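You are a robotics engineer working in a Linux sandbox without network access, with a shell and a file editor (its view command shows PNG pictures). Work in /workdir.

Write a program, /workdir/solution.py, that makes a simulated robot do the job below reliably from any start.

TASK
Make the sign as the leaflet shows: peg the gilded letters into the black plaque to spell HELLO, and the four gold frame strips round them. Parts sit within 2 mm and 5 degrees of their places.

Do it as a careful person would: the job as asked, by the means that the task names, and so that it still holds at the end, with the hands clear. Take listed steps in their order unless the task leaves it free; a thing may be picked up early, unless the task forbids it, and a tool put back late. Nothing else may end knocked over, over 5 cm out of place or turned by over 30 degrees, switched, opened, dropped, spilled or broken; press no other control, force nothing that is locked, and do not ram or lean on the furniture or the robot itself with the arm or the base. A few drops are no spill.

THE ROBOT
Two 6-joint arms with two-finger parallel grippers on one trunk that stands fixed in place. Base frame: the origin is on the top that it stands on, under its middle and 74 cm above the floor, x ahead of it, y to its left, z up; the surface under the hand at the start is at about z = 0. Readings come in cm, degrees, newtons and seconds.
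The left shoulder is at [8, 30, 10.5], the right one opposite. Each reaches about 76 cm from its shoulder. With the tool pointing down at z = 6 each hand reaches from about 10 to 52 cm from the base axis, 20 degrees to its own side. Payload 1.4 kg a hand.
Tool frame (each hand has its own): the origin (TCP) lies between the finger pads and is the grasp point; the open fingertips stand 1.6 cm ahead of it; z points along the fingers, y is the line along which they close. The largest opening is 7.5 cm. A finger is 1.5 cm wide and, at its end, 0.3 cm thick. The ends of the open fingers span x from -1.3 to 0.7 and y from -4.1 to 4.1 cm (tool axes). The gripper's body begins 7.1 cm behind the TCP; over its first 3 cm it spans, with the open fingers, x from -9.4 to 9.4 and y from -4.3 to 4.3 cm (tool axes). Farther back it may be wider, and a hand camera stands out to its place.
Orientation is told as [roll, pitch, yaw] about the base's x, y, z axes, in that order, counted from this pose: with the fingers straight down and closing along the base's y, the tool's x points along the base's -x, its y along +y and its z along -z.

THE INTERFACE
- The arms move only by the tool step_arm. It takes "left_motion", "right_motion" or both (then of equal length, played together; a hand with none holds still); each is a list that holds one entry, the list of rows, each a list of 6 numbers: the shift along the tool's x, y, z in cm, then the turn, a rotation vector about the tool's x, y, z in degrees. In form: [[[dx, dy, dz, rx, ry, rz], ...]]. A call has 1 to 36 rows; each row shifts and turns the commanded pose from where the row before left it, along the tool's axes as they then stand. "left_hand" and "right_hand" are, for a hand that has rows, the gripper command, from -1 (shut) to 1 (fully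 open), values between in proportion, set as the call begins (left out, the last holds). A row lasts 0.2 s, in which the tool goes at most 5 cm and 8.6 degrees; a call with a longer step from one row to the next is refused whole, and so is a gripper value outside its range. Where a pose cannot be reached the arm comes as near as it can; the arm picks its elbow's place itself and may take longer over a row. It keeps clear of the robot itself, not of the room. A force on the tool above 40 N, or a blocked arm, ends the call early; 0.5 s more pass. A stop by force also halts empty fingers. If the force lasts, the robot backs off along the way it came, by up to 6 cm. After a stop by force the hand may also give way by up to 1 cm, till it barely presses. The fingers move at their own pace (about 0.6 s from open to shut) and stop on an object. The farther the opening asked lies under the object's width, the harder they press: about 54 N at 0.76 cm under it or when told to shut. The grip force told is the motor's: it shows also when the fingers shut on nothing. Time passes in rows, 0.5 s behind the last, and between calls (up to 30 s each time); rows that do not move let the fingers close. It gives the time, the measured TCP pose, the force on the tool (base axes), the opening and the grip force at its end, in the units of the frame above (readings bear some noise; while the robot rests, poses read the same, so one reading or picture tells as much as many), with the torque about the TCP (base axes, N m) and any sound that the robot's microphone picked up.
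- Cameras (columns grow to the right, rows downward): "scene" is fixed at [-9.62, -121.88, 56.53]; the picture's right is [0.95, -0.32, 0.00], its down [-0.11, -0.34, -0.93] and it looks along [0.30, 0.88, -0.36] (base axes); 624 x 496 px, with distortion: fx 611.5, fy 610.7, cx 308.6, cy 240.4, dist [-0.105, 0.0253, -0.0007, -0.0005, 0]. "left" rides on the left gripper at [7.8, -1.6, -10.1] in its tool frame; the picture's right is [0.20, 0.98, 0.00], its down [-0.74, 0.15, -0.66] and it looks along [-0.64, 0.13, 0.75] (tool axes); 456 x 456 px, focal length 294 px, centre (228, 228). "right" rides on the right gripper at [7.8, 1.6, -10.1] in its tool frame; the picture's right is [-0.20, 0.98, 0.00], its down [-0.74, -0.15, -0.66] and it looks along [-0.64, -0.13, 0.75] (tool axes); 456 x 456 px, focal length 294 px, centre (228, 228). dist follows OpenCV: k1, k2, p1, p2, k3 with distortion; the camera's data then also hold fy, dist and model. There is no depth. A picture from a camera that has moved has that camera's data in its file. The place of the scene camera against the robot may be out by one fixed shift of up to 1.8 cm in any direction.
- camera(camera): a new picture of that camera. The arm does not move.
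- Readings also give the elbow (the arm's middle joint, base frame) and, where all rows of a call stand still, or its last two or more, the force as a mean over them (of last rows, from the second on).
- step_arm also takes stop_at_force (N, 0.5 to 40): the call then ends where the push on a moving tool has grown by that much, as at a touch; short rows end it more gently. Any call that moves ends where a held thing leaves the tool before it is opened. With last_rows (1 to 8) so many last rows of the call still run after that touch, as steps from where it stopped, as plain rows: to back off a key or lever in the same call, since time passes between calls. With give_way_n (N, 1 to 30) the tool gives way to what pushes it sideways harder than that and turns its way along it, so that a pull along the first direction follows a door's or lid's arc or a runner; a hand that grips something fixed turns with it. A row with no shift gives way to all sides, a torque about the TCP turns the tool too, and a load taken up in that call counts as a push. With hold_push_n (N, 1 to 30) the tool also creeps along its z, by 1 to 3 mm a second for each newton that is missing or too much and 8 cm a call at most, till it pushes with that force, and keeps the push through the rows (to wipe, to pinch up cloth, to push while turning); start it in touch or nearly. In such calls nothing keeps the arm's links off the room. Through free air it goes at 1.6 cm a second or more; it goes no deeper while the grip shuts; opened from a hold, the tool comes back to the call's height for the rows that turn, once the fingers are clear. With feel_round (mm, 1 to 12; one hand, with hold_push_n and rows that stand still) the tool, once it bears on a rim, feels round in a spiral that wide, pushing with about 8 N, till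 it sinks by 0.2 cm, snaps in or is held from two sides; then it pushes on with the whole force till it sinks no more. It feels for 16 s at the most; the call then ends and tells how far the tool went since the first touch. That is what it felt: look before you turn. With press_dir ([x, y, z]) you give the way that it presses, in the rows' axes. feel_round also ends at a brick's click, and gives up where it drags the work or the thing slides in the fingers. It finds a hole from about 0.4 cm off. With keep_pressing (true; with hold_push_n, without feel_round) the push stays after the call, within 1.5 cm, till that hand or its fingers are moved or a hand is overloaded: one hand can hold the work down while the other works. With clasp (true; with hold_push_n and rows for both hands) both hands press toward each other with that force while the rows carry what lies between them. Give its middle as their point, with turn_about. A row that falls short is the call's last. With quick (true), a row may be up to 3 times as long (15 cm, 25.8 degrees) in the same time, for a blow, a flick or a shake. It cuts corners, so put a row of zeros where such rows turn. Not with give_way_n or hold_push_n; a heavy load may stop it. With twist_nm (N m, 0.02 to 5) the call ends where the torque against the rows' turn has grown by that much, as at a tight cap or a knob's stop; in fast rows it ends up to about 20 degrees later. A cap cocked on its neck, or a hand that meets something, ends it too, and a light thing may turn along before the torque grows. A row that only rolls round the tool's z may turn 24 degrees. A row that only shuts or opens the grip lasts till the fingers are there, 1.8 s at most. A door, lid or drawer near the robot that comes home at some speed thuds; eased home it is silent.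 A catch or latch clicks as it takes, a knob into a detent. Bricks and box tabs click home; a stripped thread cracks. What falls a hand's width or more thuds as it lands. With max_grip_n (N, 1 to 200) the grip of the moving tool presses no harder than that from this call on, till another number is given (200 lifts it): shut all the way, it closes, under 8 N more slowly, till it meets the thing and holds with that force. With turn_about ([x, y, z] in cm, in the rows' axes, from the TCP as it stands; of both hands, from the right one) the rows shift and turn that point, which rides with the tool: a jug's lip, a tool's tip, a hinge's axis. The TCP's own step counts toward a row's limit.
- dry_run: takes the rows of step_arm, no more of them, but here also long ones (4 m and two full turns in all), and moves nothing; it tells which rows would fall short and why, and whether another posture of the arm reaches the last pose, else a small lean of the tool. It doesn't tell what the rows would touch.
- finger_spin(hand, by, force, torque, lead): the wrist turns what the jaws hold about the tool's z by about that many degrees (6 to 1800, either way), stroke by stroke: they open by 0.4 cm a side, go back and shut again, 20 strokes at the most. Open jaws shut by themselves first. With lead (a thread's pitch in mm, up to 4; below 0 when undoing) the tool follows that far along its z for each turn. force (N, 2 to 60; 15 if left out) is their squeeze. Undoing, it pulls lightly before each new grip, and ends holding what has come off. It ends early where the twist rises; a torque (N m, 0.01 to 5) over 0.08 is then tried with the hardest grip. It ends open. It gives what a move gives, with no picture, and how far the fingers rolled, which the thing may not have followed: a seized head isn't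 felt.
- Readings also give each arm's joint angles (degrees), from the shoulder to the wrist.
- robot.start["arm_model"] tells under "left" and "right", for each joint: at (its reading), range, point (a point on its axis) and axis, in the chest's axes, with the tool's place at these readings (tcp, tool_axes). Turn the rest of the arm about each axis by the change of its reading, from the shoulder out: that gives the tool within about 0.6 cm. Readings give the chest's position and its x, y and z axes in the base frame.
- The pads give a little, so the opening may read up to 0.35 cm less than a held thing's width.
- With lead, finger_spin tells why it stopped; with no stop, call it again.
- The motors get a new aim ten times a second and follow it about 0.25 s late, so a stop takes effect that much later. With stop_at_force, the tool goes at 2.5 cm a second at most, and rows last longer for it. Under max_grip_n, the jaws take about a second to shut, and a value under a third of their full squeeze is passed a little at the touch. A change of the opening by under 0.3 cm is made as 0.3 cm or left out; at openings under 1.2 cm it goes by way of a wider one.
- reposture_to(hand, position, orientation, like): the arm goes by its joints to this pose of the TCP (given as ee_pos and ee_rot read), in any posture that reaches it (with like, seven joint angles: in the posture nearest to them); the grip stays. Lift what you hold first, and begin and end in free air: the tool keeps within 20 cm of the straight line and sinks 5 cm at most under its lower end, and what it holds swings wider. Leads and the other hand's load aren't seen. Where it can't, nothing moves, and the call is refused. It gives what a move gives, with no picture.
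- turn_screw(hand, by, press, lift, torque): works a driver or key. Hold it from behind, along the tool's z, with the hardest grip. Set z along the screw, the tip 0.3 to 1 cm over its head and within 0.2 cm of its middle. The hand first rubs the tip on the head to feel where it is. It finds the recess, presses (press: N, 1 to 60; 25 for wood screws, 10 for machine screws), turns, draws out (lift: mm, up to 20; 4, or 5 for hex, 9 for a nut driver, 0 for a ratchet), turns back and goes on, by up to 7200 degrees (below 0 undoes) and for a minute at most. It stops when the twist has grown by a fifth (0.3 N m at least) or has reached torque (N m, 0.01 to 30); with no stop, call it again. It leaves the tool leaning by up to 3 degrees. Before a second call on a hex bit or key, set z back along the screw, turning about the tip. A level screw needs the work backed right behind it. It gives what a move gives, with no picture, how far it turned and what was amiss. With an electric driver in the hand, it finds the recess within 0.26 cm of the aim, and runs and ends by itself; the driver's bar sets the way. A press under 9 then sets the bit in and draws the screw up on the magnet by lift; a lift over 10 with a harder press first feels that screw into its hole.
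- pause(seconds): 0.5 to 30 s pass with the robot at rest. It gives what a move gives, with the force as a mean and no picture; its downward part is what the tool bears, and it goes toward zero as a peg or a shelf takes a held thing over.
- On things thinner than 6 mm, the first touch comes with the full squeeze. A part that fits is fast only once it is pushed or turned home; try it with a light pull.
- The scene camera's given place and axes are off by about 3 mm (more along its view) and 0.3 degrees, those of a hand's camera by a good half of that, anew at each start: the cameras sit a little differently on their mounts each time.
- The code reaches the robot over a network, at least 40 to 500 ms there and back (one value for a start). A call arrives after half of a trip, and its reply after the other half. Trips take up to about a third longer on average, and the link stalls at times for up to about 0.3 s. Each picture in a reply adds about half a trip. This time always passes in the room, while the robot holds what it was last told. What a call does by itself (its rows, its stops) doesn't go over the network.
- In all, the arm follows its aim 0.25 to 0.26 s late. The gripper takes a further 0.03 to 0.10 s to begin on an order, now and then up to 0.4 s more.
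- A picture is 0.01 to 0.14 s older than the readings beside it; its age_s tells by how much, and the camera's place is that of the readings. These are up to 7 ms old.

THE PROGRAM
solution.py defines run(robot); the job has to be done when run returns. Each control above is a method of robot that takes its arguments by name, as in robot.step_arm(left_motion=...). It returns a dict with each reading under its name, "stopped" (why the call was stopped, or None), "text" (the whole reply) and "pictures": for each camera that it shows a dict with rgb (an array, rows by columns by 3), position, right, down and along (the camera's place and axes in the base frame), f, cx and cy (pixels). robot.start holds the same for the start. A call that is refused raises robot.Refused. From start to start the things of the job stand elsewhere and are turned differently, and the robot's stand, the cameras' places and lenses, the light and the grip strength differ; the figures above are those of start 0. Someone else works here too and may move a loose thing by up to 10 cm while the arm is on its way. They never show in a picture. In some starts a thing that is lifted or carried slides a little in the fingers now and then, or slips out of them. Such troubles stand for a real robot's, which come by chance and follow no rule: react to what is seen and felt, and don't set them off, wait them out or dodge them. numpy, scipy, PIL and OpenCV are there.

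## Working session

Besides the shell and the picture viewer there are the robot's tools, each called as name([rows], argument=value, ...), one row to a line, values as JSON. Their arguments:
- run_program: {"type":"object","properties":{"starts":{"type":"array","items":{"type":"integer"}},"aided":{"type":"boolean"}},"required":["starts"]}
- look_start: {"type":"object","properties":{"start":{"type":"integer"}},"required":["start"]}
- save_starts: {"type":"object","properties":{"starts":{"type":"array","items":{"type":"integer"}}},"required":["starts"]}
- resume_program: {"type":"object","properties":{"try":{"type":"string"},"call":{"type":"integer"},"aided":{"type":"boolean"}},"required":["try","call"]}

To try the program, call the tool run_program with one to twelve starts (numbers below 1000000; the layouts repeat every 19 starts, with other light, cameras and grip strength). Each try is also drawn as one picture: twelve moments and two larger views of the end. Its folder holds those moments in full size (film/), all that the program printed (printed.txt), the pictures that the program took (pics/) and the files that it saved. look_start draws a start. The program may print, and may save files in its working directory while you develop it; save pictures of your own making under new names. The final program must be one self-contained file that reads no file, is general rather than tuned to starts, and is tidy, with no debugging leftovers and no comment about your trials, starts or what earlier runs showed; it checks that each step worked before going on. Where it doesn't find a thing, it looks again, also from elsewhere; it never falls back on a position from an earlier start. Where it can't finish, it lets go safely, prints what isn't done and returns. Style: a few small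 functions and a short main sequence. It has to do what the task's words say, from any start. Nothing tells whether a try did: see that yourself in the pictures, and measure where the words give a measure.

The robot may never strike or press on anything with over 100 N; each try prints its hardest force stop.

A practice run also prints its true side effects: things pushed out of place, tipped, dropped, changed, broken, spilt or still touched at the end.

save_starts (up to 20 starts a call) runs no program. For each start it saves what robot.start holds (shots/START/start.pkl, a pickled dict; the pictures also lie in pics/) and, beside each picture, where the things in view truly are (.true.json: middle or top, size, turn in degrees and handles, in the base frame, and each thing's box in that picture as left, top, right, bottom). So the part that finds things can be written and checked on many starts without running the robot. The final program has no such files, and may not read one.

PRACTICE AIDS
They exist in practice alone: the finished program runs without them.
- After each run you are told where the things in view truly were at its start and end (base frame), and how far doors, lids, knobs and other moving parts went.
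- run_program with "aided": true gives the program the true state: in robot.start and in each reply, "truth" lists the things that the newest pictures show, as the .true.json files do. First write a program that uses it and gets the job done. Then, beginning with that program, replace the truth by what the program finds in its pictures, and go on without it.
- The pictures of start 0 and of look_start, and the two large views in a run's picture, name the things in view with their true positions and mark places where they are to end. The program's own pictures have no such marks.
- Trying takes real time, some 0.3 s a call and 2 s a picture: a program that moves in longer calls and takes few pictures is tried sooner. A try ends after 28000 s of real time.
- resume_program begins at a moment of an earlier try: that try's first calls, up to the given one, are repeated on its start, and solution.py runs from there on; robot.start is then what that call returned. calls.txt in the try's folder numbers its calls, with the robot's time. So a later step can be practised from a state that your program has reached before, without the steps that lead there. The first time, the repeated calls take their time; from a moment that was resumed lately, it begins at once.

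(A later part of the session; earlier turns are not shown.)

```bash
cd /workdir && cat src/d_*.py src/e_*.py
```

```text
# ------------------------------------------------------------------------------------------ vision


def ramp(value, low, high):
    return np.clip((value - low) / (high - low), 0, 1).astype(np.float32)


def colour_ratios(rgb):
    """log(red / green) and log(green / blue) of each pixel."""
    return -np.diff(np.log(cv2.GaussianBlur(rgb.astype(np.float32), (0, 0), 0.8) + 8), axis=2)


def white_point(rgb):
    """The colour ratios of the grey table and walls."""
    ratios = colour_ratios(rgb)
    grey = (np.abs(ratios) < (0.17, 0.27)).all(2) & (rgb[..., 1] > 70) & (rgb.max(2) < 250)
    return np.median(ratios[grey], 0)


def lookup(image, pixels):
    """The image's values at an array of pixel positions."""
    where = pixels.reshape(-1, pixels.shape[-2], 2).astype(np.float32)
    values = cv2.remap(image, where, None, cv2.INTER_LINEAR, borderMode=cv2.BORDER_REPLICATE)
    return values.reshape(pixels.shape[:-1] + image.shape[2:])


class View:
    """A hand-camera picture, with where its camera stood and what each pixel looks like."""

    def __init__(self, picture, camera, tool, width, white):
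        self.rgb, self.camera, self.tool = picture["rgb"], camera, tool
        self.focal, self.centre = picture["f"], np.array([picture["cx"], picture["cy"]]) - 0.5
        self.image = self.rgb.astype(np.float32)
        red, yellow = np.moveaxis(colour_ratios(self.rgb) - white, 2, 0)
        gilt = yellow - 1.5 * red
        self.maps = {"magenta": ramp(red - yellow, 0.25, 0.75) * ramp(red, 0.1, 0.2),
                     "gold": ramp(gilt, 0.12, 0.3) * ramp(yellow, 0.25, 0.4),
                     "peg": ramp(red, 0.1, 0.2) * ramp(-gilt, -0.04, 0.04) * ramp(yellow - red, -0.45, -0.2),
                     "black": ramp(-red, -0.12, -0.04) * ramp(-self.image[..., 1], -115, -85)}
        self.glare = ramp(self.image.min(2), 215, 235) * ramp(self.image.max(2), 245, 252)
        self.free = np.zeros(self.rgb.shape[:2], np.float32)
        self.free[3:335, 3:-3] = 1
        self.paint(self.free, apply(tool, finger_hulls(width)), 0, 3)

    def votes(self, colour):
        """What each pixel says for or against a part of that colour; glare says little."""
        return (np.maximum(self.maps[colour], 0.3 * self.glare) - 0.4) * self.free

    def project(self, points):
        local = (np.asarray(points, float) - self.camera[:3, 3]) @ self.camera[:3, :3]
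        return local[..., :2] / np.maximum(local[..., 2:], 0.5) * self.focal + self.centre

    def rays(self, pixels):
        flat = (np.asarray(pixels, float) - self.centre) / self.focal
        return unit(np.concatenate([flat, np.ones_like(flat[..., :1])], -1)) @ self.camera[:3, :3].T

    def on_level(self, pixels, height):
        """Where the pixels' rays meet a level plane."""
        rays = self.rays(pixels)
        return self.camera[:3, 3] + rays * (height - self.camera[2, 3]) / np.minimum(rays[..., 2:], -0.05)

    def paint(self, image, hulls, value, margin=0):
        """Fills the outline of each convex set of points."""
        for hull in hulls:
            if (hull - self.camera[:3, 3]).dot(self.camera[:3, 2]).min() > 0.5:
                outline = cv2.convexHull(np.round(self.project(hull) * 16).astype(np.int32))
                cv2.fillConvexPoly(image, outline, value, cv2.LINE_8, 4)
                if margin:
                    cv2.polylines(image, [outline], True, value, 2 * margin, cv2.LINE_8, 4)
        return image

    def without(self, hulls, margin=3):
        """The same view with these convex things masked out."""
        view = copy.copy(self)
        view.free = self.paint(self.free.copy(), hulls, 0, margin)
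        return view


def visible_edges(shape, T, view):
    """Edge samples in sight: place, pixel, pixel normal, and the step in the part's colour across them."""
    point, tangent, left, right = np.moveaxis(shape.edges, 1, 0)
    eye = at(inv(T), view.camera[:3, 3])
    sight = unit(eye - point)
    facing = np.stack([(left * sight).sum(1), (right * sight).sum(1)], 1)
    creased = (left * right).sum(1) < 0.8
    keep = (facing.max(1) > 0) & (creased | (facing.min(1) < 0)) & (np.abs((tangent * sight).sum(1)) < 0.97)
    for prism in shape.body + shape.dowels:
        keep &= ~prism.hides(point, eye)
    place = apply(T, point)
    pixel = view.project(place)
    keep &= lookup(view.free, pixel) > 0.99
    along = unit(view.project(apply(T, point + 0.01 * tangent)) - pixel)
    step = np.diff(ramp(facing, 0.05, 0.3), axis=1)[:, 0] * (point[:, 2] > -1e-6)
    return place[keep], pixel[keep], (along[:, ::-1] * (-1, 1))[keep], step[keep]


def edge_offsets(view, colour, pixel, normal, step, spread):
    """How far off along its normal each edge shows, how clearly, and how the brightness steps across it.

    A wide spread searches the part's colour map, a narrow one the picture itself.
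    """
    offsets = np.arange(-np.ceil(2.5 * spread) - 1.5, np.ceil(2.5 * spread) + 2, 1.0 if spread > 2 else 0.5)
    line = pixel[:, None] + offsets[:, None] * normal[:, None]
    beside = (normal[:, ::-1] * (-1, 1))[:, None]
    if spread > 2:
        strength = np.maximum(np.gradient(lookup(view.maps[colour], line), axis=1) * step[:, None], 0) * 3
        contrast = 0 * strength
    else:
        profile = np.mean([lookup(view.image, line + k * beside) for k in (-1.5, 0, 1.5)], 0)
        change, both = profile[:, 3:] - profile[:, :-3], profile[:, 3:] + profile[:, :-3]
        strength = np.maximum(norm(change, axis=2) - 3, 0) / (25 + 0.25 * profile.mean((1, 2))[:, None])
        contrast = (change ** 3 / (both + 10)).sum(2) / ((change ** 2).sum(2) + 1)
        offsets, line = offsets[1:-2] + 0.25, line[:, 1:-2]
    strength = strength * lookup(view.free, line)
    padded = np.pad(strength, ((0, 0), (1, 1)), constant_values=np.inf)
    peaks = (strength > padded[:, :-2]) & (strength >= padded[:, 2:])
    merit = np.where(peaks, np.tanh(strength), 0) * np.exp(-0.5 * (offsets / spread) ** 2)
    rows, best = np.arange(len(pixel)), np.clip(merit.argmax(1), 1, len(offsets) - 2)
    before, top, after = (strength[rows, best + k] for k in (-1, 0, 1))
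    fraction = np.clip(0.5 * (after - before) / np.maximum(2 * top - before - after, 1e-6), -0.5, 0.5)
    return offsets[best] + fraction * (offsets[1] - offsets[0]), merit.max(1), contrast[rows, best]


SWELL = 1.2  # Blur makes the bright side of an edge swell by this many pixels times the contrast.
FINE, WIDE = (2, 2, 1.5, 1.2, 1, 1), (6, 4, 3, 2, 1.5, 1.2, 1, 1)
Fit = collections.namedtuple("Fit", "pose clarity evidence showing")


def fit_pose(shape, T, views, spreads=WIDE, frame=None, slack=(3, 3, 3, 40, 40, 40), drift=1):
    """Moves a model onto its edges in the views, each of which may be off by `drift` pixels against the others.

    `slack` is how far the pose may be expected to be off, along and about the axes of `frame`.
    """
    frame = shift(at(T, shape.middle)) if frame is None else frame
    start, views, total = T, [copy.copy(view) for view in views], np.zeros(6 + 2 * len(views))
    prior = np.diag(np.r_[slack, [drift if len(views) > 1 else 1e-3] * 2 * len(views)] ** -2.0)
    for spread in spreads:
        matrix, vector, merits = prior.copy(), -prior @ total, [np.zeros(1)]
        for k, view in enumerate(views):
            place, pixel, normal, step = visible_edges(shape, T, view)
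            if len(place) < 6:
                continue
            offset, merit, contrast = edge_offsets(view, shape.colour, pixel, normal, step, spread)
            offset = offset + SWELL * contrast
            moved = apply(frame @ twist(np.eye(6) * 1e-3) @ inv(frame), place)
            slope = np.zeros((len(total), len(place)))
            slope[:6], slope[6 + 2 * k:8 + 2 * k] = ((view.project(moved) - pixel) * normal).sum(2) * 1e3, normal.T
            weighted = slope * merit / spread ** 2
            matrix, vector = matrix + weighted @ slope.T, vector + weighted @ offset
            merits.append(merit)
        change = np.linalg.solve(matrix, vector)
        total = np.r_[untwist(twist(change[:6]) @ twist(total[:6])), total[6:] + change[6:]]
        T = frame @ twist(total[:6]) @ inv(frame) @ start
        for view, pixels in zip(views, change[6:].reshape(-1, 2)):
            view.centre = view.centre + pixels
    merits, (agreement, showing) = np.concatenate(merits), colour_match(shape, T, views)
    return Fit(T, merits.mean(), np.array([(merits - 0.25).sum(), agreement]), showing)


def sure(fit, margin=0):
    return fit.clarity > 0.3 + margin and fit.showing > 0.55 + margin


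def colour_match(shape, T, views):
    """How far the colours bear a pose out, in square cm, and the share of the body that shows its colour."""
    score = seen = expected = 0.0
    for view in views:
        body, pegs = ([apply(T, prism.corners) for prism in prisms] for prisms in (shape.body, shape.dowels))
        eye = at(inv(T), view.camera[:3, 3])
        labels = np.zeros(view.free.shape, np.uint8)
        for hulls, label in [(pegs, 2), (body, 1)][::1 if eye[2] > 0 else -1]:
            view.paint(labels, hulls, label)
        labels[view.free < 1] = 0
        own = view.votes(shape.colour)[labels == 1]
        wood = np.minimum(view.maps["peg"][labels == 2], 1 - view.maps[shape.colour][labels == 2])
        score += (own.sum() + 2 * (wood - 0.5).sum()) * (norm(eye) / view.focal) ** 2
        seen, expected = seen + (own + 0.4).sum(), expected + len(own)
    return score, seen / max(expected, 150)


def rough_scores(shape, poses, views, maps):
    """For many poses at once, the votes of the pixels that the part would cover."""
    total = 0
    for view, votes in zip(views, maps):
        local = (inv(view.camera) @ poses).astype(np.float32)
        x, y, z = np.moveaxis(local[:, :3, :3] @ shape.patches.T + local[:, :3, 3:], 1, 0)
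        facing = np.maximum(unit(inv(local)[:, :3, 3]).astype(np.float32) @ shape.areas.T, 0)
        pixels = np.stack([x, y], -1) * (view.focal / z[..., None]) + view.centre.astype(np.float32)
        total = total + (lookup(votes, pixels) * facing).sum(1)
    return total


def search(shape, poses, views, keep, axes):
    """The best few unlike poses that trial and error makes of these, turning them about the given axes."""
    maps = [cv2.GaussianBlur(view.votes(shape.colour), (0, 0), 2) for view in views]
    spread = np.r_[0.3, 0.3, 0.3, np.multiply(axes, 45 / shape.length)]
    for count, step in ((12, 1), (6, 0.7), (3, 0.5), (2, 0.35), (2, 0.25), (1, 0)):
        poses = poses[np.argsort(-rough_scores(shape, poses, views, maps))[:60 * keep]]
        poses = poses[unlike(shape, poses, count * keep)]
        moves = RANDOM.normal(0, step, (len(poses), 24, 6)) * spread
        moves[:, 0] = 0
        if step:
            poses = (poses[:, None] @ twist(moves)).reshape(-1, 4, 4)
    return poses


def unlike(shape, poses, count):
    """The places in the list of the first poses that are not turned much like an earlier one."""
    chosen, fresh = [], np.ones(len(poses), bool)
    while fresh.any() and len(chosen) < count:
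        chosen.append(fresh.argmax())
        for twin in shape.twins:
            fresh &= (poses[:, :3, :3] * (poses[chosen[-1]] @ twin)[:3, :3]).sum((1, 2)) < 2.75
    return chosen


# ------------------------------------------------------------------------------------------- robot

FRICTION = np.array([0.06, 0.15, 0.14, 0.45, 0.6, 0.57])
# How far an arm may differ from its drawing: base pose, joint zeros, sag per N m and camera mount.
DOUBT = np.repeat([0.7, 0.5, 2, 0.5, 0.15, 0.3, 0.2], [3, 3, 6, 4, 2, 1, 3])


def between(start, goal, count):
    """Poses along the straight way from one pose to another, without the first."""
    parts = np.arange(1, count + 1)[:, None] / count
    return pose(start[:3, :3] @ rot(parts * rotvec(inv(start) @ goal)), start[:3, 3] + parts * (goal - start)[:3, 3])


class Arm:
    """One arm: what its motors read, where that truly puts the hand, and its moves."""

    def __init__(self, robot, name, side):
        self.robot, self.name, self.side = robot, name, side
        self.errors, self.load = np.zeros(len(DOUBT)), None
        self.read(robot.start)
        self.command = self.joints
        picture = robot.start["pictures"][name]
        axes = np.transpose([picture[key] for key in ("right", "down", "along")])
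        self.mount = inv(self.tool()) @ pose(rot(rotvec(axes)), picture["position"])
        self.white = white_point(picture["rgb"])

    def read(self, reply):
        turn = Rotation.from_euler("xyz", reply[self.name + "_ee_rot"], degrees=True).as_matrix()
        self.joints = solve_joints(self.side, pose(turn @ FINGERS_DOWN, reply[self.name + "_ee_pos"]))
        self.width, self.squeeze = reply[self.name + "_grip_width"], reply[self.name + "_grasp_force"]
        self.force = np.array(reply[self.name + "_force"])
        if self.load:
            self.load.pose = self.tool() @ self.load.in_hand

    def slack(self, q):
        return self.errors[6:12] + joint_loads(q) * np.r_[0, self.errors[12:16], 0]

    def tool(self, q=None):
        """The tool's true pose at these joint readings, or at the present ones."""
        q = self.joints if q is None else q
        return twist(self.errors[:6]) @ link_frames(self.side, q + self.slack(q))[-1]

    def camera(self):
        """The camera's true pose in the tool's frame."""
        return self.mount @ twist(self.errors[16:])

    def joints_for(self, T):
        """The joint readings at which the tool truly has this pose."""
        q = solve_joints(self.side, inv(twist(self.errors[:6])) @ T)
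        return q - self.slack(q - self.slack(q))

    def look(self):
        picture, tool = self.robot.camera(camera=self.name)["pictures"][self.name], self.tool()
        return View(picture, tool @ self.camera(), tool, self.width, self.white)

    def play(self, path, **options):
        """Commands a row for each joint position; returns why the move was cut short, if it was.

        Rows are relative, so the command is kept track of, and corrected by where free moves end.
        """
        tools, expected = link_frames(self.side, np.vstack([self.command, path]))[-1], self.joints
        rows = untwist(inv(tools[:-1]) @ tools[1:])
        for k in range(0, len(rows), 36):
            try:
                reply = self.robot.step_arm(**{self.name + "_motion": [rows[k:k + 36].tolist()]}, **options)
            except self.robot.Refused as refusal:
                raise Setback(str(refusal)) from refusal
            self.read(reply)
            if reply["stopped"] or "hold_push_n" in options:
                self.command = self.joints
                return reply["stopped"]
        for q in path:
            expected = np.clip(expected, q - FRICTION, q + FRICTION)
        self.command = path[-1] + (0 if options else 0.5) * (self.joints - expected)

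    def sweep(self, corners):
        """Moves through joint positions, at a pace that suits the load."""
        corners = np.vstack([self.command] + corners)
        fine = np.vstack([np.linspace(a, b, 100, endpoint=False) for a, b in zip(corners, corners[1:])] + [corners[-1]])
        tools = link_frames(self.side, fine)[-1]
        steps = untwist(inv(tools[:-1]) @ tools[1:])
        rows = np.max([norm(steps[:, :3], axis=1) / 4, norm(steps[:, 3:], axis=1) / 7.5,
                       np.abs(np.diff(fine, axis=0)).max(1) / 9], 0) * (1.3 if self.load else 1)
        clock = np.r_[0, np.cumsum(rows)]
        count = int(clock[-1]) + 2
        ticks = np.r_[np.arange(count - 1) + 0.5, count - 1, count - 1] * clock[-1] / (count - 1)
        return self.play(np.transpose([np.interp(ticks, clock, column) for column in fine.T]))

    def glide(self, goal, step=1.0, **options):
        """Moves the tool in a straight line, leading each joint by its friction."""
        gap = untwist(inv(self.tool()) @ goal)
        count = int(max(norm(gap[:3]), norm(gap[3:]) / 4) / step) + 1
        path = self.joints_for(between(self.tool(), goal, count))
        leads = [self.command - self.joints]
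        for change in np.diff(np.vstack([self.joints, path]), axis=0):
            way = np.sign(change)
            lead = way * np.clip(way * leads[-1], 0.8 * FRICTION, FRICTION + 0.6)
            leads.append(np.where(np.abs(change) > 0.06 / count, lead, leads[-1]))
        return self.play((path + leads[1:])[np.r_[:count, -1]], **options)

    def ease_down(self, goal, aside):
        """Comes down on a pose, each joint arriving from the same side every time so that its play is taken up."""
        path = self.joints_for(shift([aside + 0.9 * Z] * 3 + [aside + 0.5 * Z, aside / 2 + 0.2 * Z, 0 * Z, 0 * Z]) @ goal)
        way = np.where(path[-1] - path[0] > -0.1, 1, -1)
        return self.play(path + way * FRICTION * np.c_[[0, -3, 0, 1, 1, 1, 1]])

    def settle(self, goal, points=((0, 0, 0), (3, 0, 0), (0, 3, 0)), tolerance=0.06):
        """Nudges the tool until these points of it are where the goal has them."""
        for _ in range(6):
            if norm(apply(self.tool(), points) - apply(goal, points), axis=1).max() < tolerance:
                break
            self.glide(goal)

    def open_to(self, width):
        self.play([self.command], **{self.name + "_hand": float(np.clip(2 * width / OPEN - 1, -1, 1))})

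    def hulls(self):
        """The corners of the convex pieces of the hand."""
        boxes = [grid(*np.transpose(box)) for box in hand_boxes(self.side)]
        return [apply(self.tool(), hull) for hull in [*boxes, *finger_hulls(self.width)]]

    def distance(self, points):
        """How far points are from this arm and what it holds."""
        frame = inv(self.tool())
        local = apply(frame, points.reshape(-1, 3)).astype(np.float32)
        centres, radii = arm_balls(self.side, self.joints + self.errors[6:12])
        gaps = [norm(local - np.float32(centre), axis=1) - radius for centre, radius in zip(apply(frame, centres), radii)]
        gaps += [body_distance(local, self.side), finger_distance(local, self.width)]
        if self.load:
            gaps.append(self.load.shape.distance(apply(inv(self.load.in_hand), local)))
        return np.min(gaps, 0).reshape(points.shape[:-1])
```

```bash
cd /workdir && cat src/f_*.py src/g_*.py src/h_*.py
```

```text
# -------------------------------------------------------------------------------------------- room

LOOKS = orientations(8)
HEADROOM = 7.0
# The project board with its blocks and rails, in the frame of the plaque where it first lies.
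BOARD = [((-36, -7.4, -3), (36, 18.6, -1.3)), ((-34, -3, -3), (-20.8, 13.5, -0.3)),
         ((19.5, -3.9, -3), (25.5, 3.1, -0.3)), ((-8.4, 9, -3), (-7.6, 17, -0.3)), ((7.6, 9, -3), (8.4, 17, -0.3)),
         ((21, 7.25, -3), (30, 8.15, -0.3)), ((21, 14.25, -3), (30, 15.15, -0.3))]
LEAFLET = ((0, -21.5, 0), (20, 21.5, 31))
LEAFLET_LEAN = 29


def boxes_distance(points, T, boxes):
    local = apply(inv(T), points.reshape(-1, 3)).astype(np.float32)
    return np.min([box_distance(local, *box) for box in boxes], 0).reshape(points.shape[:-1])


class Cell:
    """The two arms and what is known of the things round them."""

    def __init__(self, robot):
        self.arms = [Arm(robot, "left", 1), Arm(robot, "right", -1)]
        self.plaque = self.board = self.leaflet = self.in_work = None
        self.parts = []

    def other(self, arm):
        return self.arms[arm is self.arms[0]]

    def tall_distance(self, points):
        """How far points are from the trunk and the leaflet, or from where the latter may stand."""
        trunk = boxes_distance(points, pose(), [((-30, -5, 0), (5, 5, 90))])
        if self.leaflet is None:
            return np.minimum(trunk, 0.9 * (44 + 0.5 * points[..., 2] - points[..., 0]))
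        return np.minimum(trunk, boxes_distance(points, self.leaflet, [LEAFLET]))

    def ground_distance(self, points):
        return np.minimum(np.minimum(points[..., 2], boxes_distance(points, self.board, BOARD)),
                          boxes_distance(points, self.plaque, [((-15, -5.6, -3), (15, 5.6, 0))]))

    def air_gap(self, arm, q, alone=False, headroom=HEADROOM):
        """The clearance of the arm and its load on their way over the parts, at each joint position."""
        points = hand_points(arm.side, OPEN, 3)
        if arm.load:
            points = np.vstack([points, apply(arm.load.in_hand, arm.load.shape.skin[::4])])
        centres, radii = arm_balls(arm.side, q + arm.errors[6:12])
        points = np.concatenate([apply(arm.tool(q), points), centres[:, 5:]], 1)
        gaps = np.minimum(self.tall_distance(points), points[..., 2] - headroom + 2)
        if not alone:
            gaps = np.minimum(gaps, self.other(arm).distance(points) - 1)
        gaps[:, 5 - len(radii):] -= radii[5:]
        own = norm(points[:, :5 - len(radii), None] - centres[:, None, :6], axis=3) - radii[:6]
        return np.minimum(np.minimum(gaps.min(1), own.min((1, 2))), joint_margin(q))

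    def finger_room(self, arm, tool, width, part):
        """The room that the hand has to spare among the things on the table, other than that part."""
        local = np.vstack([hand_points(arm.side, width), finger_points(width) - 1.5 * Z])
        points = apply(tool, local)
        gaps = [self.ground_distance(points)] + [other.distance(points) - 0.1 for other in self.parts
                                                 if other is not part and norm(other.pose[:3, 3] - tool[:3, 3]) < 30]
        return (np.min(gaps, 0) - 0.07 * (1.5 - local[:, 2])).min()

    def view_of(self, view, part=None):
        """The view without the known parts that stand in front of this one, or without all of them."""
        eye = view.camera[:3, 3]
        reach = part.distance(eye[None]) + 1 if part else np.inf
        return view.without([hull for other in self.parts if other is not part and other.distance(eye[None]) < reach
                             for hull in other.hulls()])


def route(cell, arm, goal):
    """The corners of a free way to a joint position, or None."""
    start = arm.joints
    need = min(2, cell.air_gap(arm, np.array([start, goal])).min() - 0.3)

    def free(a, b):
        path = np.linspace(a, b, int(np.abs(b - a).max() / 4) + 3)
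        return all(cell.air_gap(arm, part).min() > need for part in (path[2::5], path))

    if free(start, goal):
        return [goal]
    reached = [[[start]], [[goal]]]
    for spread in np.linspace(10, 50, 150):
        via = start + (goal - start) * RANDOM.uniform() + RANDOM.normal(0, spread, 6)
        via = np.clip(via, LIMITS[:, 0] + 4, LIMITS[:, 1] - 4)
        if cell.air_gap(arm, via[None])[0] < 2:
            continue
        links = [next((way + [via] for way in ways[:5] if free(way[-1], via)), None) for ways in reached]
        if all(links):
            return links[0][1:] + links[1][-2::-1]
        for ways, link in zip(reached, links):
            ways += [link] if link else []


def travel(cell, arm, goal):
    corners = route(cell, arm, goal)
    if corners is None:
        raise Setback("there is no free way for the arm")
    stopped = arm.sweep(corners)
    if stopped:
        raise Setback(stopped)


def park(cell, arm):
    """Takes the hand out to its own side, clear of the work."""
    goal = arm.joints_for(pose(rot(60 * arm.side * Z) @ rot(-25 * Y) @ FINGERS_DOWN, (17, 49 * arm.side, 22)))
    if np.abs(goal - arm.joints).max() > 8:
        travel(cell, arm, goal)


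def in_sight(cameras, points):
    """Which points each camera would show beyond its fingers."""
    x, y, z = np.moveaxis(apply(inv(cameras), points), -1, 0)
    return (np.abs(x) < 0.72 * z) & (y > -0.73 * z) & (y < -0.17 * z) & (z < 52)


def viewpoints(arm, points, distance):
    """Joint positions from which the camera has all the points in sight, and its way of looking from each."""
    camera = arm.camera()
    ray = camera[:3, :3] @ unit(np.array([0, -0.43, 1]))
    turns = rot(RANDOM.normal(0, 20, 3)) @ LOOKS
    turns = turns[turns[:, 2] @ ray < -0.45]
    aims = camera[:3, 3] + ray * distance * RANDOM.uniform(1, 1.2, (len(turns), 1))
    tools = pose(turns, np.mean(points, 0) - (turns @ aims[..., None])[..., 0])
    keep = in_sight(tools @ camera, points).all(1) & (joint_margin(solve_joints(arm.side, tools)) > 0)
    q = arm.joints_for(tools[keep])
    return q[joint_margin(q) > 4], (turns[keep] @ ray)[joint_margin(q) > 4]


def look_from(cell, arm, options, costs):
    """Takes a picture from the cheapest of the joint positions that the arm can get to."""
    order = np.argsort(costs + 0.1 * np.abs(options - arm.joints).max(1))
    for k in range(0, len(order), 20):
        batch = options[order[k:k + 20]]
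        for q in batch[cell.air_gap(arm, batch) > 2][:2]:
            corners = route(cell, arm, q)
            if corners and not arm.sweep(corners):
                return arm.look()
    raise Setback("there is no place to look from")


# ------------------------------------------------------------------------------------- calibration


def dark_spots(view):
    """The middles of the small dark patches on a dark ground."""
    grey = view.image.mean(2)
    ground = cv2.medianBlur(grey.astype(np.uint8), 21).astype(np.float32)
    depth = 1 - (cv2.GaussianBlur(grey, (0, 0), 0.7) + 3) / (ground + 3)
    _, _, stats, middles = cv2.connectedComponentsWithStats(((depth > 0.25) & (ground < 90)).astype(np.uint8))
    round_ = (stats[:, 4] > 5) & (stats[:, 4] < 250) & (stats[:, 2:4].max(1) < 2.5 * stats[:, 2:4].min(1))
    black = cv2.blur(view.maps["black"], (13, 13))
    return middles[round_ & (lookup(view.free, middles) > 0.99) & (lookup(black, middles) > 0.35)]


def sight_plaque(view):
    """The plaque's pose as its holes show it, with the word running to the robot's right, or None."""
    spots = dark_spots(view)
    if not 8 < len(spots) < 60:
        return None
    places, best = view.on_level(spots, PLAQUE_TOP), (0, None)
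    for turn in rot(np.arange(-180, 0, 2)[:, None] * Z):
        shifts = (places[:, None] - HOLES @ turn.T).astype(np.float32)
        trials = shifts[:, 2:8].reshape(-1, 3)
        votes = np.maximum(1 - norm(trials[:, None, None] - shifts, axis=3).min(1) / 1.2, 0).sum(1)
        if votes.max() > best[0]:
            best = votes.max(), pose(turn, trials[votes.argmax()])
    T = best[1]
    for reach in (12, 8, 5, 3, 1.5, 1):
        misses = norm(view.project(apply(T, HOLES))[:, None] - spots, axis=2)
        found = misses.min(1) < reach
        if found.sum() < 9 or reach < 2 and found[10:].sum() < 3:
            return None
        holes, pixels = HOLES[found], spots[misses.argmin(1)[found]]
        T = T @ twist(least_squares(lambda x: (view.project(apply(T @ twist(x), holes)) - pixels).ravel(),
                                    np.zeros(6), loss="soft_l1").x)
    return T if angle(T[:3, 2], Z) < 12 else None


def fingertip_pixel(grey, guess):
    """The top of the dark fingertip that shows near the guessed pixel."""
    left, top = np.round(guess).astype(int) - (18, 16)
    patch = cv2.resize(grey[top:top + 40, left:left + 36], None, fx=4, fy=4, interpolation=cv2.INTER_CUBIC)
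    dark = patch < (np.percentile(patch, 5) + np.median(patch[:40])) / 2
    count, labels = cv2.connectedComponents(dark.astype(np.uint8))
    rows, columns = np.nonzero(labels == np.bincount(labels[-1], minlength=count + 1)[1:].argmax() + 1)
    if len(rows) < 100:
        return guess
    return np.array([columns[rows < rows[6] + 16].mean(), rows[6]]) / 4 - 0.375 + (left, top)


def fit_arms(cell, sightings):
    """Finds the errors of both arms, and the plaque's place, that make all pictures of it agree."""
    data, first = [], cell.plaque
    for arm in cell.arms:
        joints, views, plaques = zip(*sightings[arm])
        tips = FINGERTIP * [[1, -1, 1], [1, 1, 1]] + np.outer([-0.5, 0.5], arm.width * Y)
        grey = np.percentile([view.image.max(2) for view in views], 75, axis=0).astype(np.float32)
        pixels = np.array([fingertip_pixel(grey, p) for p in views[0].project(apply(views[0].tool, tips))])
        data.append((arm, np.array(joints), np.array(plaques), tips, (pixels - views[0].centre) / views[0].focal))

    def misfits(x):
        cell.plaque = first @ twist(np.r_[x[:2], 0, 0, 0, x[2]])
        rows = []
        for (arm, joints, plaques, tips, rays), errors in zip(data, x[3:].reshape(2, -1)):
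            arm.errors = errors
            off = untwist(inv(cell.plaque) @ arm.tool(joints) @ arm.camera() @ plaques)
            local = apply(inv(arm.camera()), tips)
            rows += [(off / (0.05, 0.05, 0.06, 0.25, 0.15, 0.12)).ravel(), errors / DOUBT,
                     (local[:, :2] / local[:, 2:] - rays).ravel() / 0.0012]
        return np.concatenate(rows)

    start = np.concatenate([np.zeros(3)] + [arm.errors for arm in cell.arms])
    rough = least_squares(misfits, start, max_nfev=4).x
    misfits(least_squares(misfits, rough, loss="soft_l1", f_scale=2, max_nfev=10).x)


def level(T):
    return pose(rot(np.degrees(np.arctan2(T[1, 0], T[0, 0])) * Z), (T[0, 3], T[1, 3], PLAQUE_TOP))


def find_plaque(cell, arm):
    for centre in grid([28, 20, 38], [0, 12, -12]):
        area = grid([-6, 6], [-16, 16], [PLAQUE_TOP]) + np.r_[centre, 0]
        options, sights = viewpoints(arm, area, 34)
        found = sight_plaque(look_from(cell, arm, options, angle(sights, -Z)))
        if found is not None:
            return level(found)
    raise Setback("the plaque is nowhere to be seen")


def sight_plaque_often(cell, arm, count):
    """Pictures of the plaque from unlike postures: joints, view and the plaque in the camera's frame."""
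    sightings, tried = [], [arm.joints]
    while len(sightings) < count:
        if len(tried) > 3 * count:
            raise Setback("the plaque's holes do not show")
        holes = HOLES[HOLES[:, 0] * (len(tried) % 3 - 1) > -4]
        options, sights = viewpoints(arm, apply(cell.plaque, holes), RANDOM.uniform(22, 30))
        novelty = norm(options[:, None] - np.array(tried), axis=2).min(1)
        view = look_from(cell, arm, options, 2 * np.maximum(angle(sights, -Z) - 45, 0) - 0.3 * novelty)
        tried.append(arm.joints)
        found = sight_plaque(view)
        if found is not None:
            sightings.append((arm.joints, view, inv(view.camera) @ found))
    return sightings


def calibrate(cell):
    sightings = {}
    for arm in cell.arms:
        park(cell, cell.other(arm))
        if cell.plaque is None:
            cell.plaque = find_plaque(cell, arm)
        sightings[arm] = sight_plaque_often(cell, arm, 13)
    fit_arms(cell, sightings)
    cell.board = cell.plaque


# ------------------------------------------------------------------------------------------ survey

TURNS = orientations(20)
# The printed letters along the leaflet's lower row, as strokes: to the left of its middle, and up the sheet.
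PRINTS = [((19, 4.6), (19.6, 7)), ((16.7, 6), (15.9, 8.5)), ((2.5, 6.4), (-2.1, 5.4)), ((-5.7, 8.1), (-10.2, 7.2)),
          ((-13.5, 6.9), (-18.5, 6.7))]


def scan(cell, arm, spots):
    """Pictures that between them show these spots of the table."""
    views = []
    park(cell, cell.other(arm))
    while len(spots):
        target = spots[norm(spots - arm.tool()[:3, 3], axis=1).argmax()]
        near = spots[norm(spots - target, axis=1) < 25].mean(0)
        options, sights = map(np.vstack, zip(*(viewpoints(arm, [aim], 31) for aim in (target, near))))
        seen = in_sight(arm.tool(options) @ arm.camera(), spots)
        gain = seen @ np.exp(-norm(spots - target, axis=1) / 30)
        try:
            views.append(look_from(cell, arm, options, np.maximum(angle(sights, -Z) - 25, 0) - 2 * gain))
            spots = spots[~in_sight(views[-1].camera, spots)]
        except Setback:
            pass
        spots = spots[norm(spots - target, axis=1) > 1]
    return views


def sample(views, colour, points, blur):
    """For each view the colour's strength at the points, and whether the view shows them."""
    for view in views:
        pixels = view.project(points)
        ahead = (points - view.camera[:3, 3]) @ view.camera[:3, 2] > 8
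        yield lookup(cv2.GaussianBlur(view.maps[colour], (0, 0), blur), pixels), lookup(view.free, pixels) * ahead


def find_leaflet(cell, views):
    """The pose of the leaflet's foot, from the row of printed letters near it."""
    prints = np.vstack([np.linspace((0, *a), (0, *b), 3) for a, b in PRINTS])
    best = np.array([24.0, 0, 0])
    for step, reach, blur in ((0.8, (9, 14, 4), 6), (0.2, (4, 4, 4), 3)):
        trials = best + grid(*[np.arange(-k, k + 1) for k in reach]) * step * (1, 1, 2.5)
        stands = pose(rot((90 + trials[:, 2:]) * Z), trials[:, [1, 0, 2]] * (1, 1, 0) - PLAQUE_TOP * Z)
        stands = cell.plaque @ stands @ pose(rot(LEAFLET_LEAN * Y))
        strength, shown = np.moveaxis(list(sample(views, "magenta", apply(stands, prints), blur)), 1, 0)
        scores = ((np.minimum(strength, 0.4) * shown).sum(0) / (shown.sum(0) + 0.5)).mean(1)
        best = trials[scores.argmax()]
    return stands[scores.argmax()] if scores.max() > 0.15 else None


def top_view(cell, views, colour):
    """A map of the table's loose things of that colour, and the place of each of its cells."""
    places = grid(np.arange(0, 60, 0.4), np.arange(-66, 66, 0.4), [2]).reshape(150, -1, 3)
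    total = weights = 1e-6
    for view, (strength, shown) in zip(views, sample(views, colour, places, 1)):
        clear = np.ones_like(view.free)
        if cell.leaflet is not None:
            sheet = [grid([0], (y, y + 7), (z, z + 3)) for y in range(-21, 21, 7) for z in range(3, 30, 3)]
            view.paint(clear, apply(cell.leaflet, sheet), 0)
        for part in cell.parts:
            view.paint(clear, part.hulls(), 0, 4)
        pixels = view.project(places)
        weight = shown * lookup(clear * (1 - 0.9 * view.glare), pixels) * unit(view.camera[:3, 3] - places)[..., 2] ** 6
        total, weights = total + strength * weight, weights + weight
    return np.float32(total / (weights + 0.01)), places


def bar(length, width, turn):
    """A filter that averages a map over a bar turned by that angle."""
    reach = np.arange(-int(length / 0.8) - 1, int(length / 0.8) + 2) * 0.4
    local = grid(reach, reach, [0]) @ rot(turn * Z)
    inside = ramp(-box_distance(local, (-length / 2, -width / 2, -1), (length / 2, width / 2, 1)), -0.2, 0.2)
    return inside.reshape(len(reach), -1) / inside.sum()


def leads(cell, views):
    """Where unknown parts seem to lie: the names they may have, and a rough pose."""
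    found = []
    for colour, kinds in (("magenta", [("HELO", 3, 3, 0.15)]), ("gold", [(["long strip"], 28, 0.8, 0.55),
                                                                       (["short strip"], 9.5, 0.8, 0.45)])):
        image, places = top_view(cell, views, colour)
        for names, length, width, least in kinds:
            turns = np.arange(0, 180, 2 if length > 3 else 180)
            filters = [bar(length, width, turn) for turn in turns]
            for _ in range(8):
                matches = np.array([cv2.filter2D(image, -1, kernel) for kernel in filters])
                best = np.unravel_index(matches.argmax(), matches.shape)
                if matches[best] < least:
                    break
                T = pose(rot(turns[best[0]] * Z), places[best[1:]])
                found.append((names, T))
                half = np.array([length, width, 1]) / 2
                image[box_distance(apply(inv(T), places), -half, half) < (1.2 if length > 3 else 2.2)] = 0
    return found


def strip_guesses(shape, T, views):
    """A strip near a rough pose, on each of its faces and either way round."""
    moves = RANDOM.normal(0, 1, (1000, 6)) * (0.7, 0.6, 0.7, 0, 130 / shape.length, 50 / shape.length)
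    best = search(shape, T @ twist(moves) @ shift(-shape.middle), views, 1, (0, 1, 1))[0]
    across = unit(np.cross(Z, best[:3, 0]))
    axis = pose(np.transpose([best[:3, 0], across, np.cross(best[:3, 0], across)]), at(best, shape.middle))
    rolls = pose(rot(np.arange(0, 360, 90)[:, None] * X)) @ shift(-shape.middle)
    return np.vstack([axis @ rolls, axis @ HALF_TURN @ rolls])


def letter_guesses(shape, T, views):
    """The likeliest poses of a letter near a rough place."""
    places = T[:3, 3] + grid(span(-2.5, 2.5, 0.3), span(-2.5, 2.5, 0.3), span(-1.3, 2.5, 0.3))
    votes = sum(np.log(strength + 0.02) * shown for strength, shown in sample(views, shape.colour, places, 16))
    return search(shape, pose(TURNS, places[votes.argmax()]) @ shift(-shape.patches.mean(0)), views, 4, (1, 1, 1))


def recognise(cell, names, T, views):
    """The unlike fits of the named parts near a rough pose, as (score, name, fit), the best first."""
    found = []
    for name in names:
        shape, fits = SHAPES[name], []
        for start in (strip_guesses if shape.colour == "gold" else letter_guesses)(shape, T, views):
            slack = (1, 0.5, 0.5, 1, 10, 10) if shape.colour == "gold" else (1, 1, 1, 30, 30, 30)
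            fit = fit_pose(shape, start, views, frame=start @ shift(shape.middle), slack=slack)
            fit = fit_pose(shape, fit.pose, views, FINE)
            gap = cell.ground_distance(apply(fit.pose, shape.skin)).min()
            fits.append((fit.evidence @ (0.1, 1) - 4 * len(views) * np.clip(abs(gap) - 0.3, 0, 0.5), name, fit))
        fits.sort(key=lambda entry: -entry[0])
        found += [fits[k] for k in unlike(shape, np.array([fit.pose for _, _, fit in fits]), 2)]
    return sorted(found, key=lambda entry: -entry[0])


def look_at(cell, points, earlier, arms=None):
    """A picture of the points from a side that the earlier views were not taken from, across a row of them."""
    middle, row = np.mean(points, 0), unit(points[-1] - points[0])
    seen = [middle - view.camera[:3, 3] for view in earlier if in_sight(view.camera, middle[None])[0]]
    region = (np.array(points)[:, None] + grid([-2, 2], [-2, 2], [-1, 1])).reshape(-1, 3)
    for arm in arms or sorted(cell.arms, key=lambda arm: abs(middle[1] - 30 * arm.side)):
        other = cell.other(arm)
        options, sights = viewpoints(arm, region, 19)
        if len(options):
            if not other.load:
                park(cell, other)
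            novelty = np.min([np.full(len(sights), 55)] + [angle(sights, way) for way in seen], 0)
            hidden = np.mean([(other.distance(point - sights[:, None] * np.c_[3:21:3]) < 0.5).any(1)
                              for point in points], 0)
            costs = (angle(sights, -Z) - 38) ** 2 / 25 - novelty + 40 * (sights @ row) ** 2 + 100 * hidden
            with contextlib.suppress(Setback):
                return look_from(cell, arm, options, costs).without(other.hulls())
    raise Setback("there is no place to look from")


def sections(shape):
    """Rows of points on a part, each to be seen in one picture: all of a small part, each end of a long one."""
    reach = max(shape.length / 2 - 3, 0)
    rows = [(-reach - 2, 4 - reach), (reach - 4, reach + 2)] if reach > 5 else [(-reach, reach)]
    return np.multiply.outer(rows, X)


def inspect(cell, names, T):
    """Looks at a thing from several sides till it is clear what it is and how it lies."""
    rows, views = apply(T, sections(SHAPES[names[0]])), []
    for count in (4 - len(rows), 1, 2):
        for points in np.repeat(rows, count, 0):
            views.append(cell.view_of(look_at(cell, points, views)))
        (score, name, fit), *others = recognise(cell, names, T, views)
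        log('inspect', name, untwist(fit.pose), round(score), [(n[:2], round(s)) for s, n, _ in others[:2]], fit.clarity.round(2), round(fit.showing, 2))  # DEV
        if fit.showing < 0.3:
            return None
        lead = 0.7 if "strip" in name else 2
        if sure(fit, 0.07) and all(rival < score - lead * len(views) for rival, _, _ in others):
            break
    for k, view in enumerate(views): snap(f'inspect{k}', view, SHAPES[name], fit.pose, rows[k * len(rows) // 4 % len(rows)].mean(0))  # DEV
    return Part(name, fit.pose) if sure(fit) else None


def survey(cell, middle=(30, 0), reach=100):
    """Finds and measures afresh the loose parts within that reach of a point of the table."""
    cell.parts = [part for part in cell.parts if part.seat is not None or norm(part.pose[:2, 3] - middle) > reach]
    spots, views = grid(span(10, 56, 4), span(-56, 56, 4), [2]), []
    spots = spots[norm(spots[:, :2] - middle, axis=1) < reach]
    for arm in cell.arms[::-1]:
        mine = (spots[:, 1] * arm.side >= 0) & (norm(spots[:, :2] - (6, 30 * arm.side), axis=1) > 8)
        views += scan(cell, arm, spots[mine]) if mine.any() else []
    if cell.leaflet is None and reach >= 100:
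        cell.leaflet = find_leaflet(cell, views)
    for names, T in sorted(leads(cell, views), key=lambda lead: -lead[1][1, 3]):
        with contextlib.suppress(Setback):
            part = inspect(cell, names, T)
            if part and all(other.distance(apply(part.pose, part.shape.patches)).min() > -0.4 for other in cell.parts):
                cell.parts.append(part)
```

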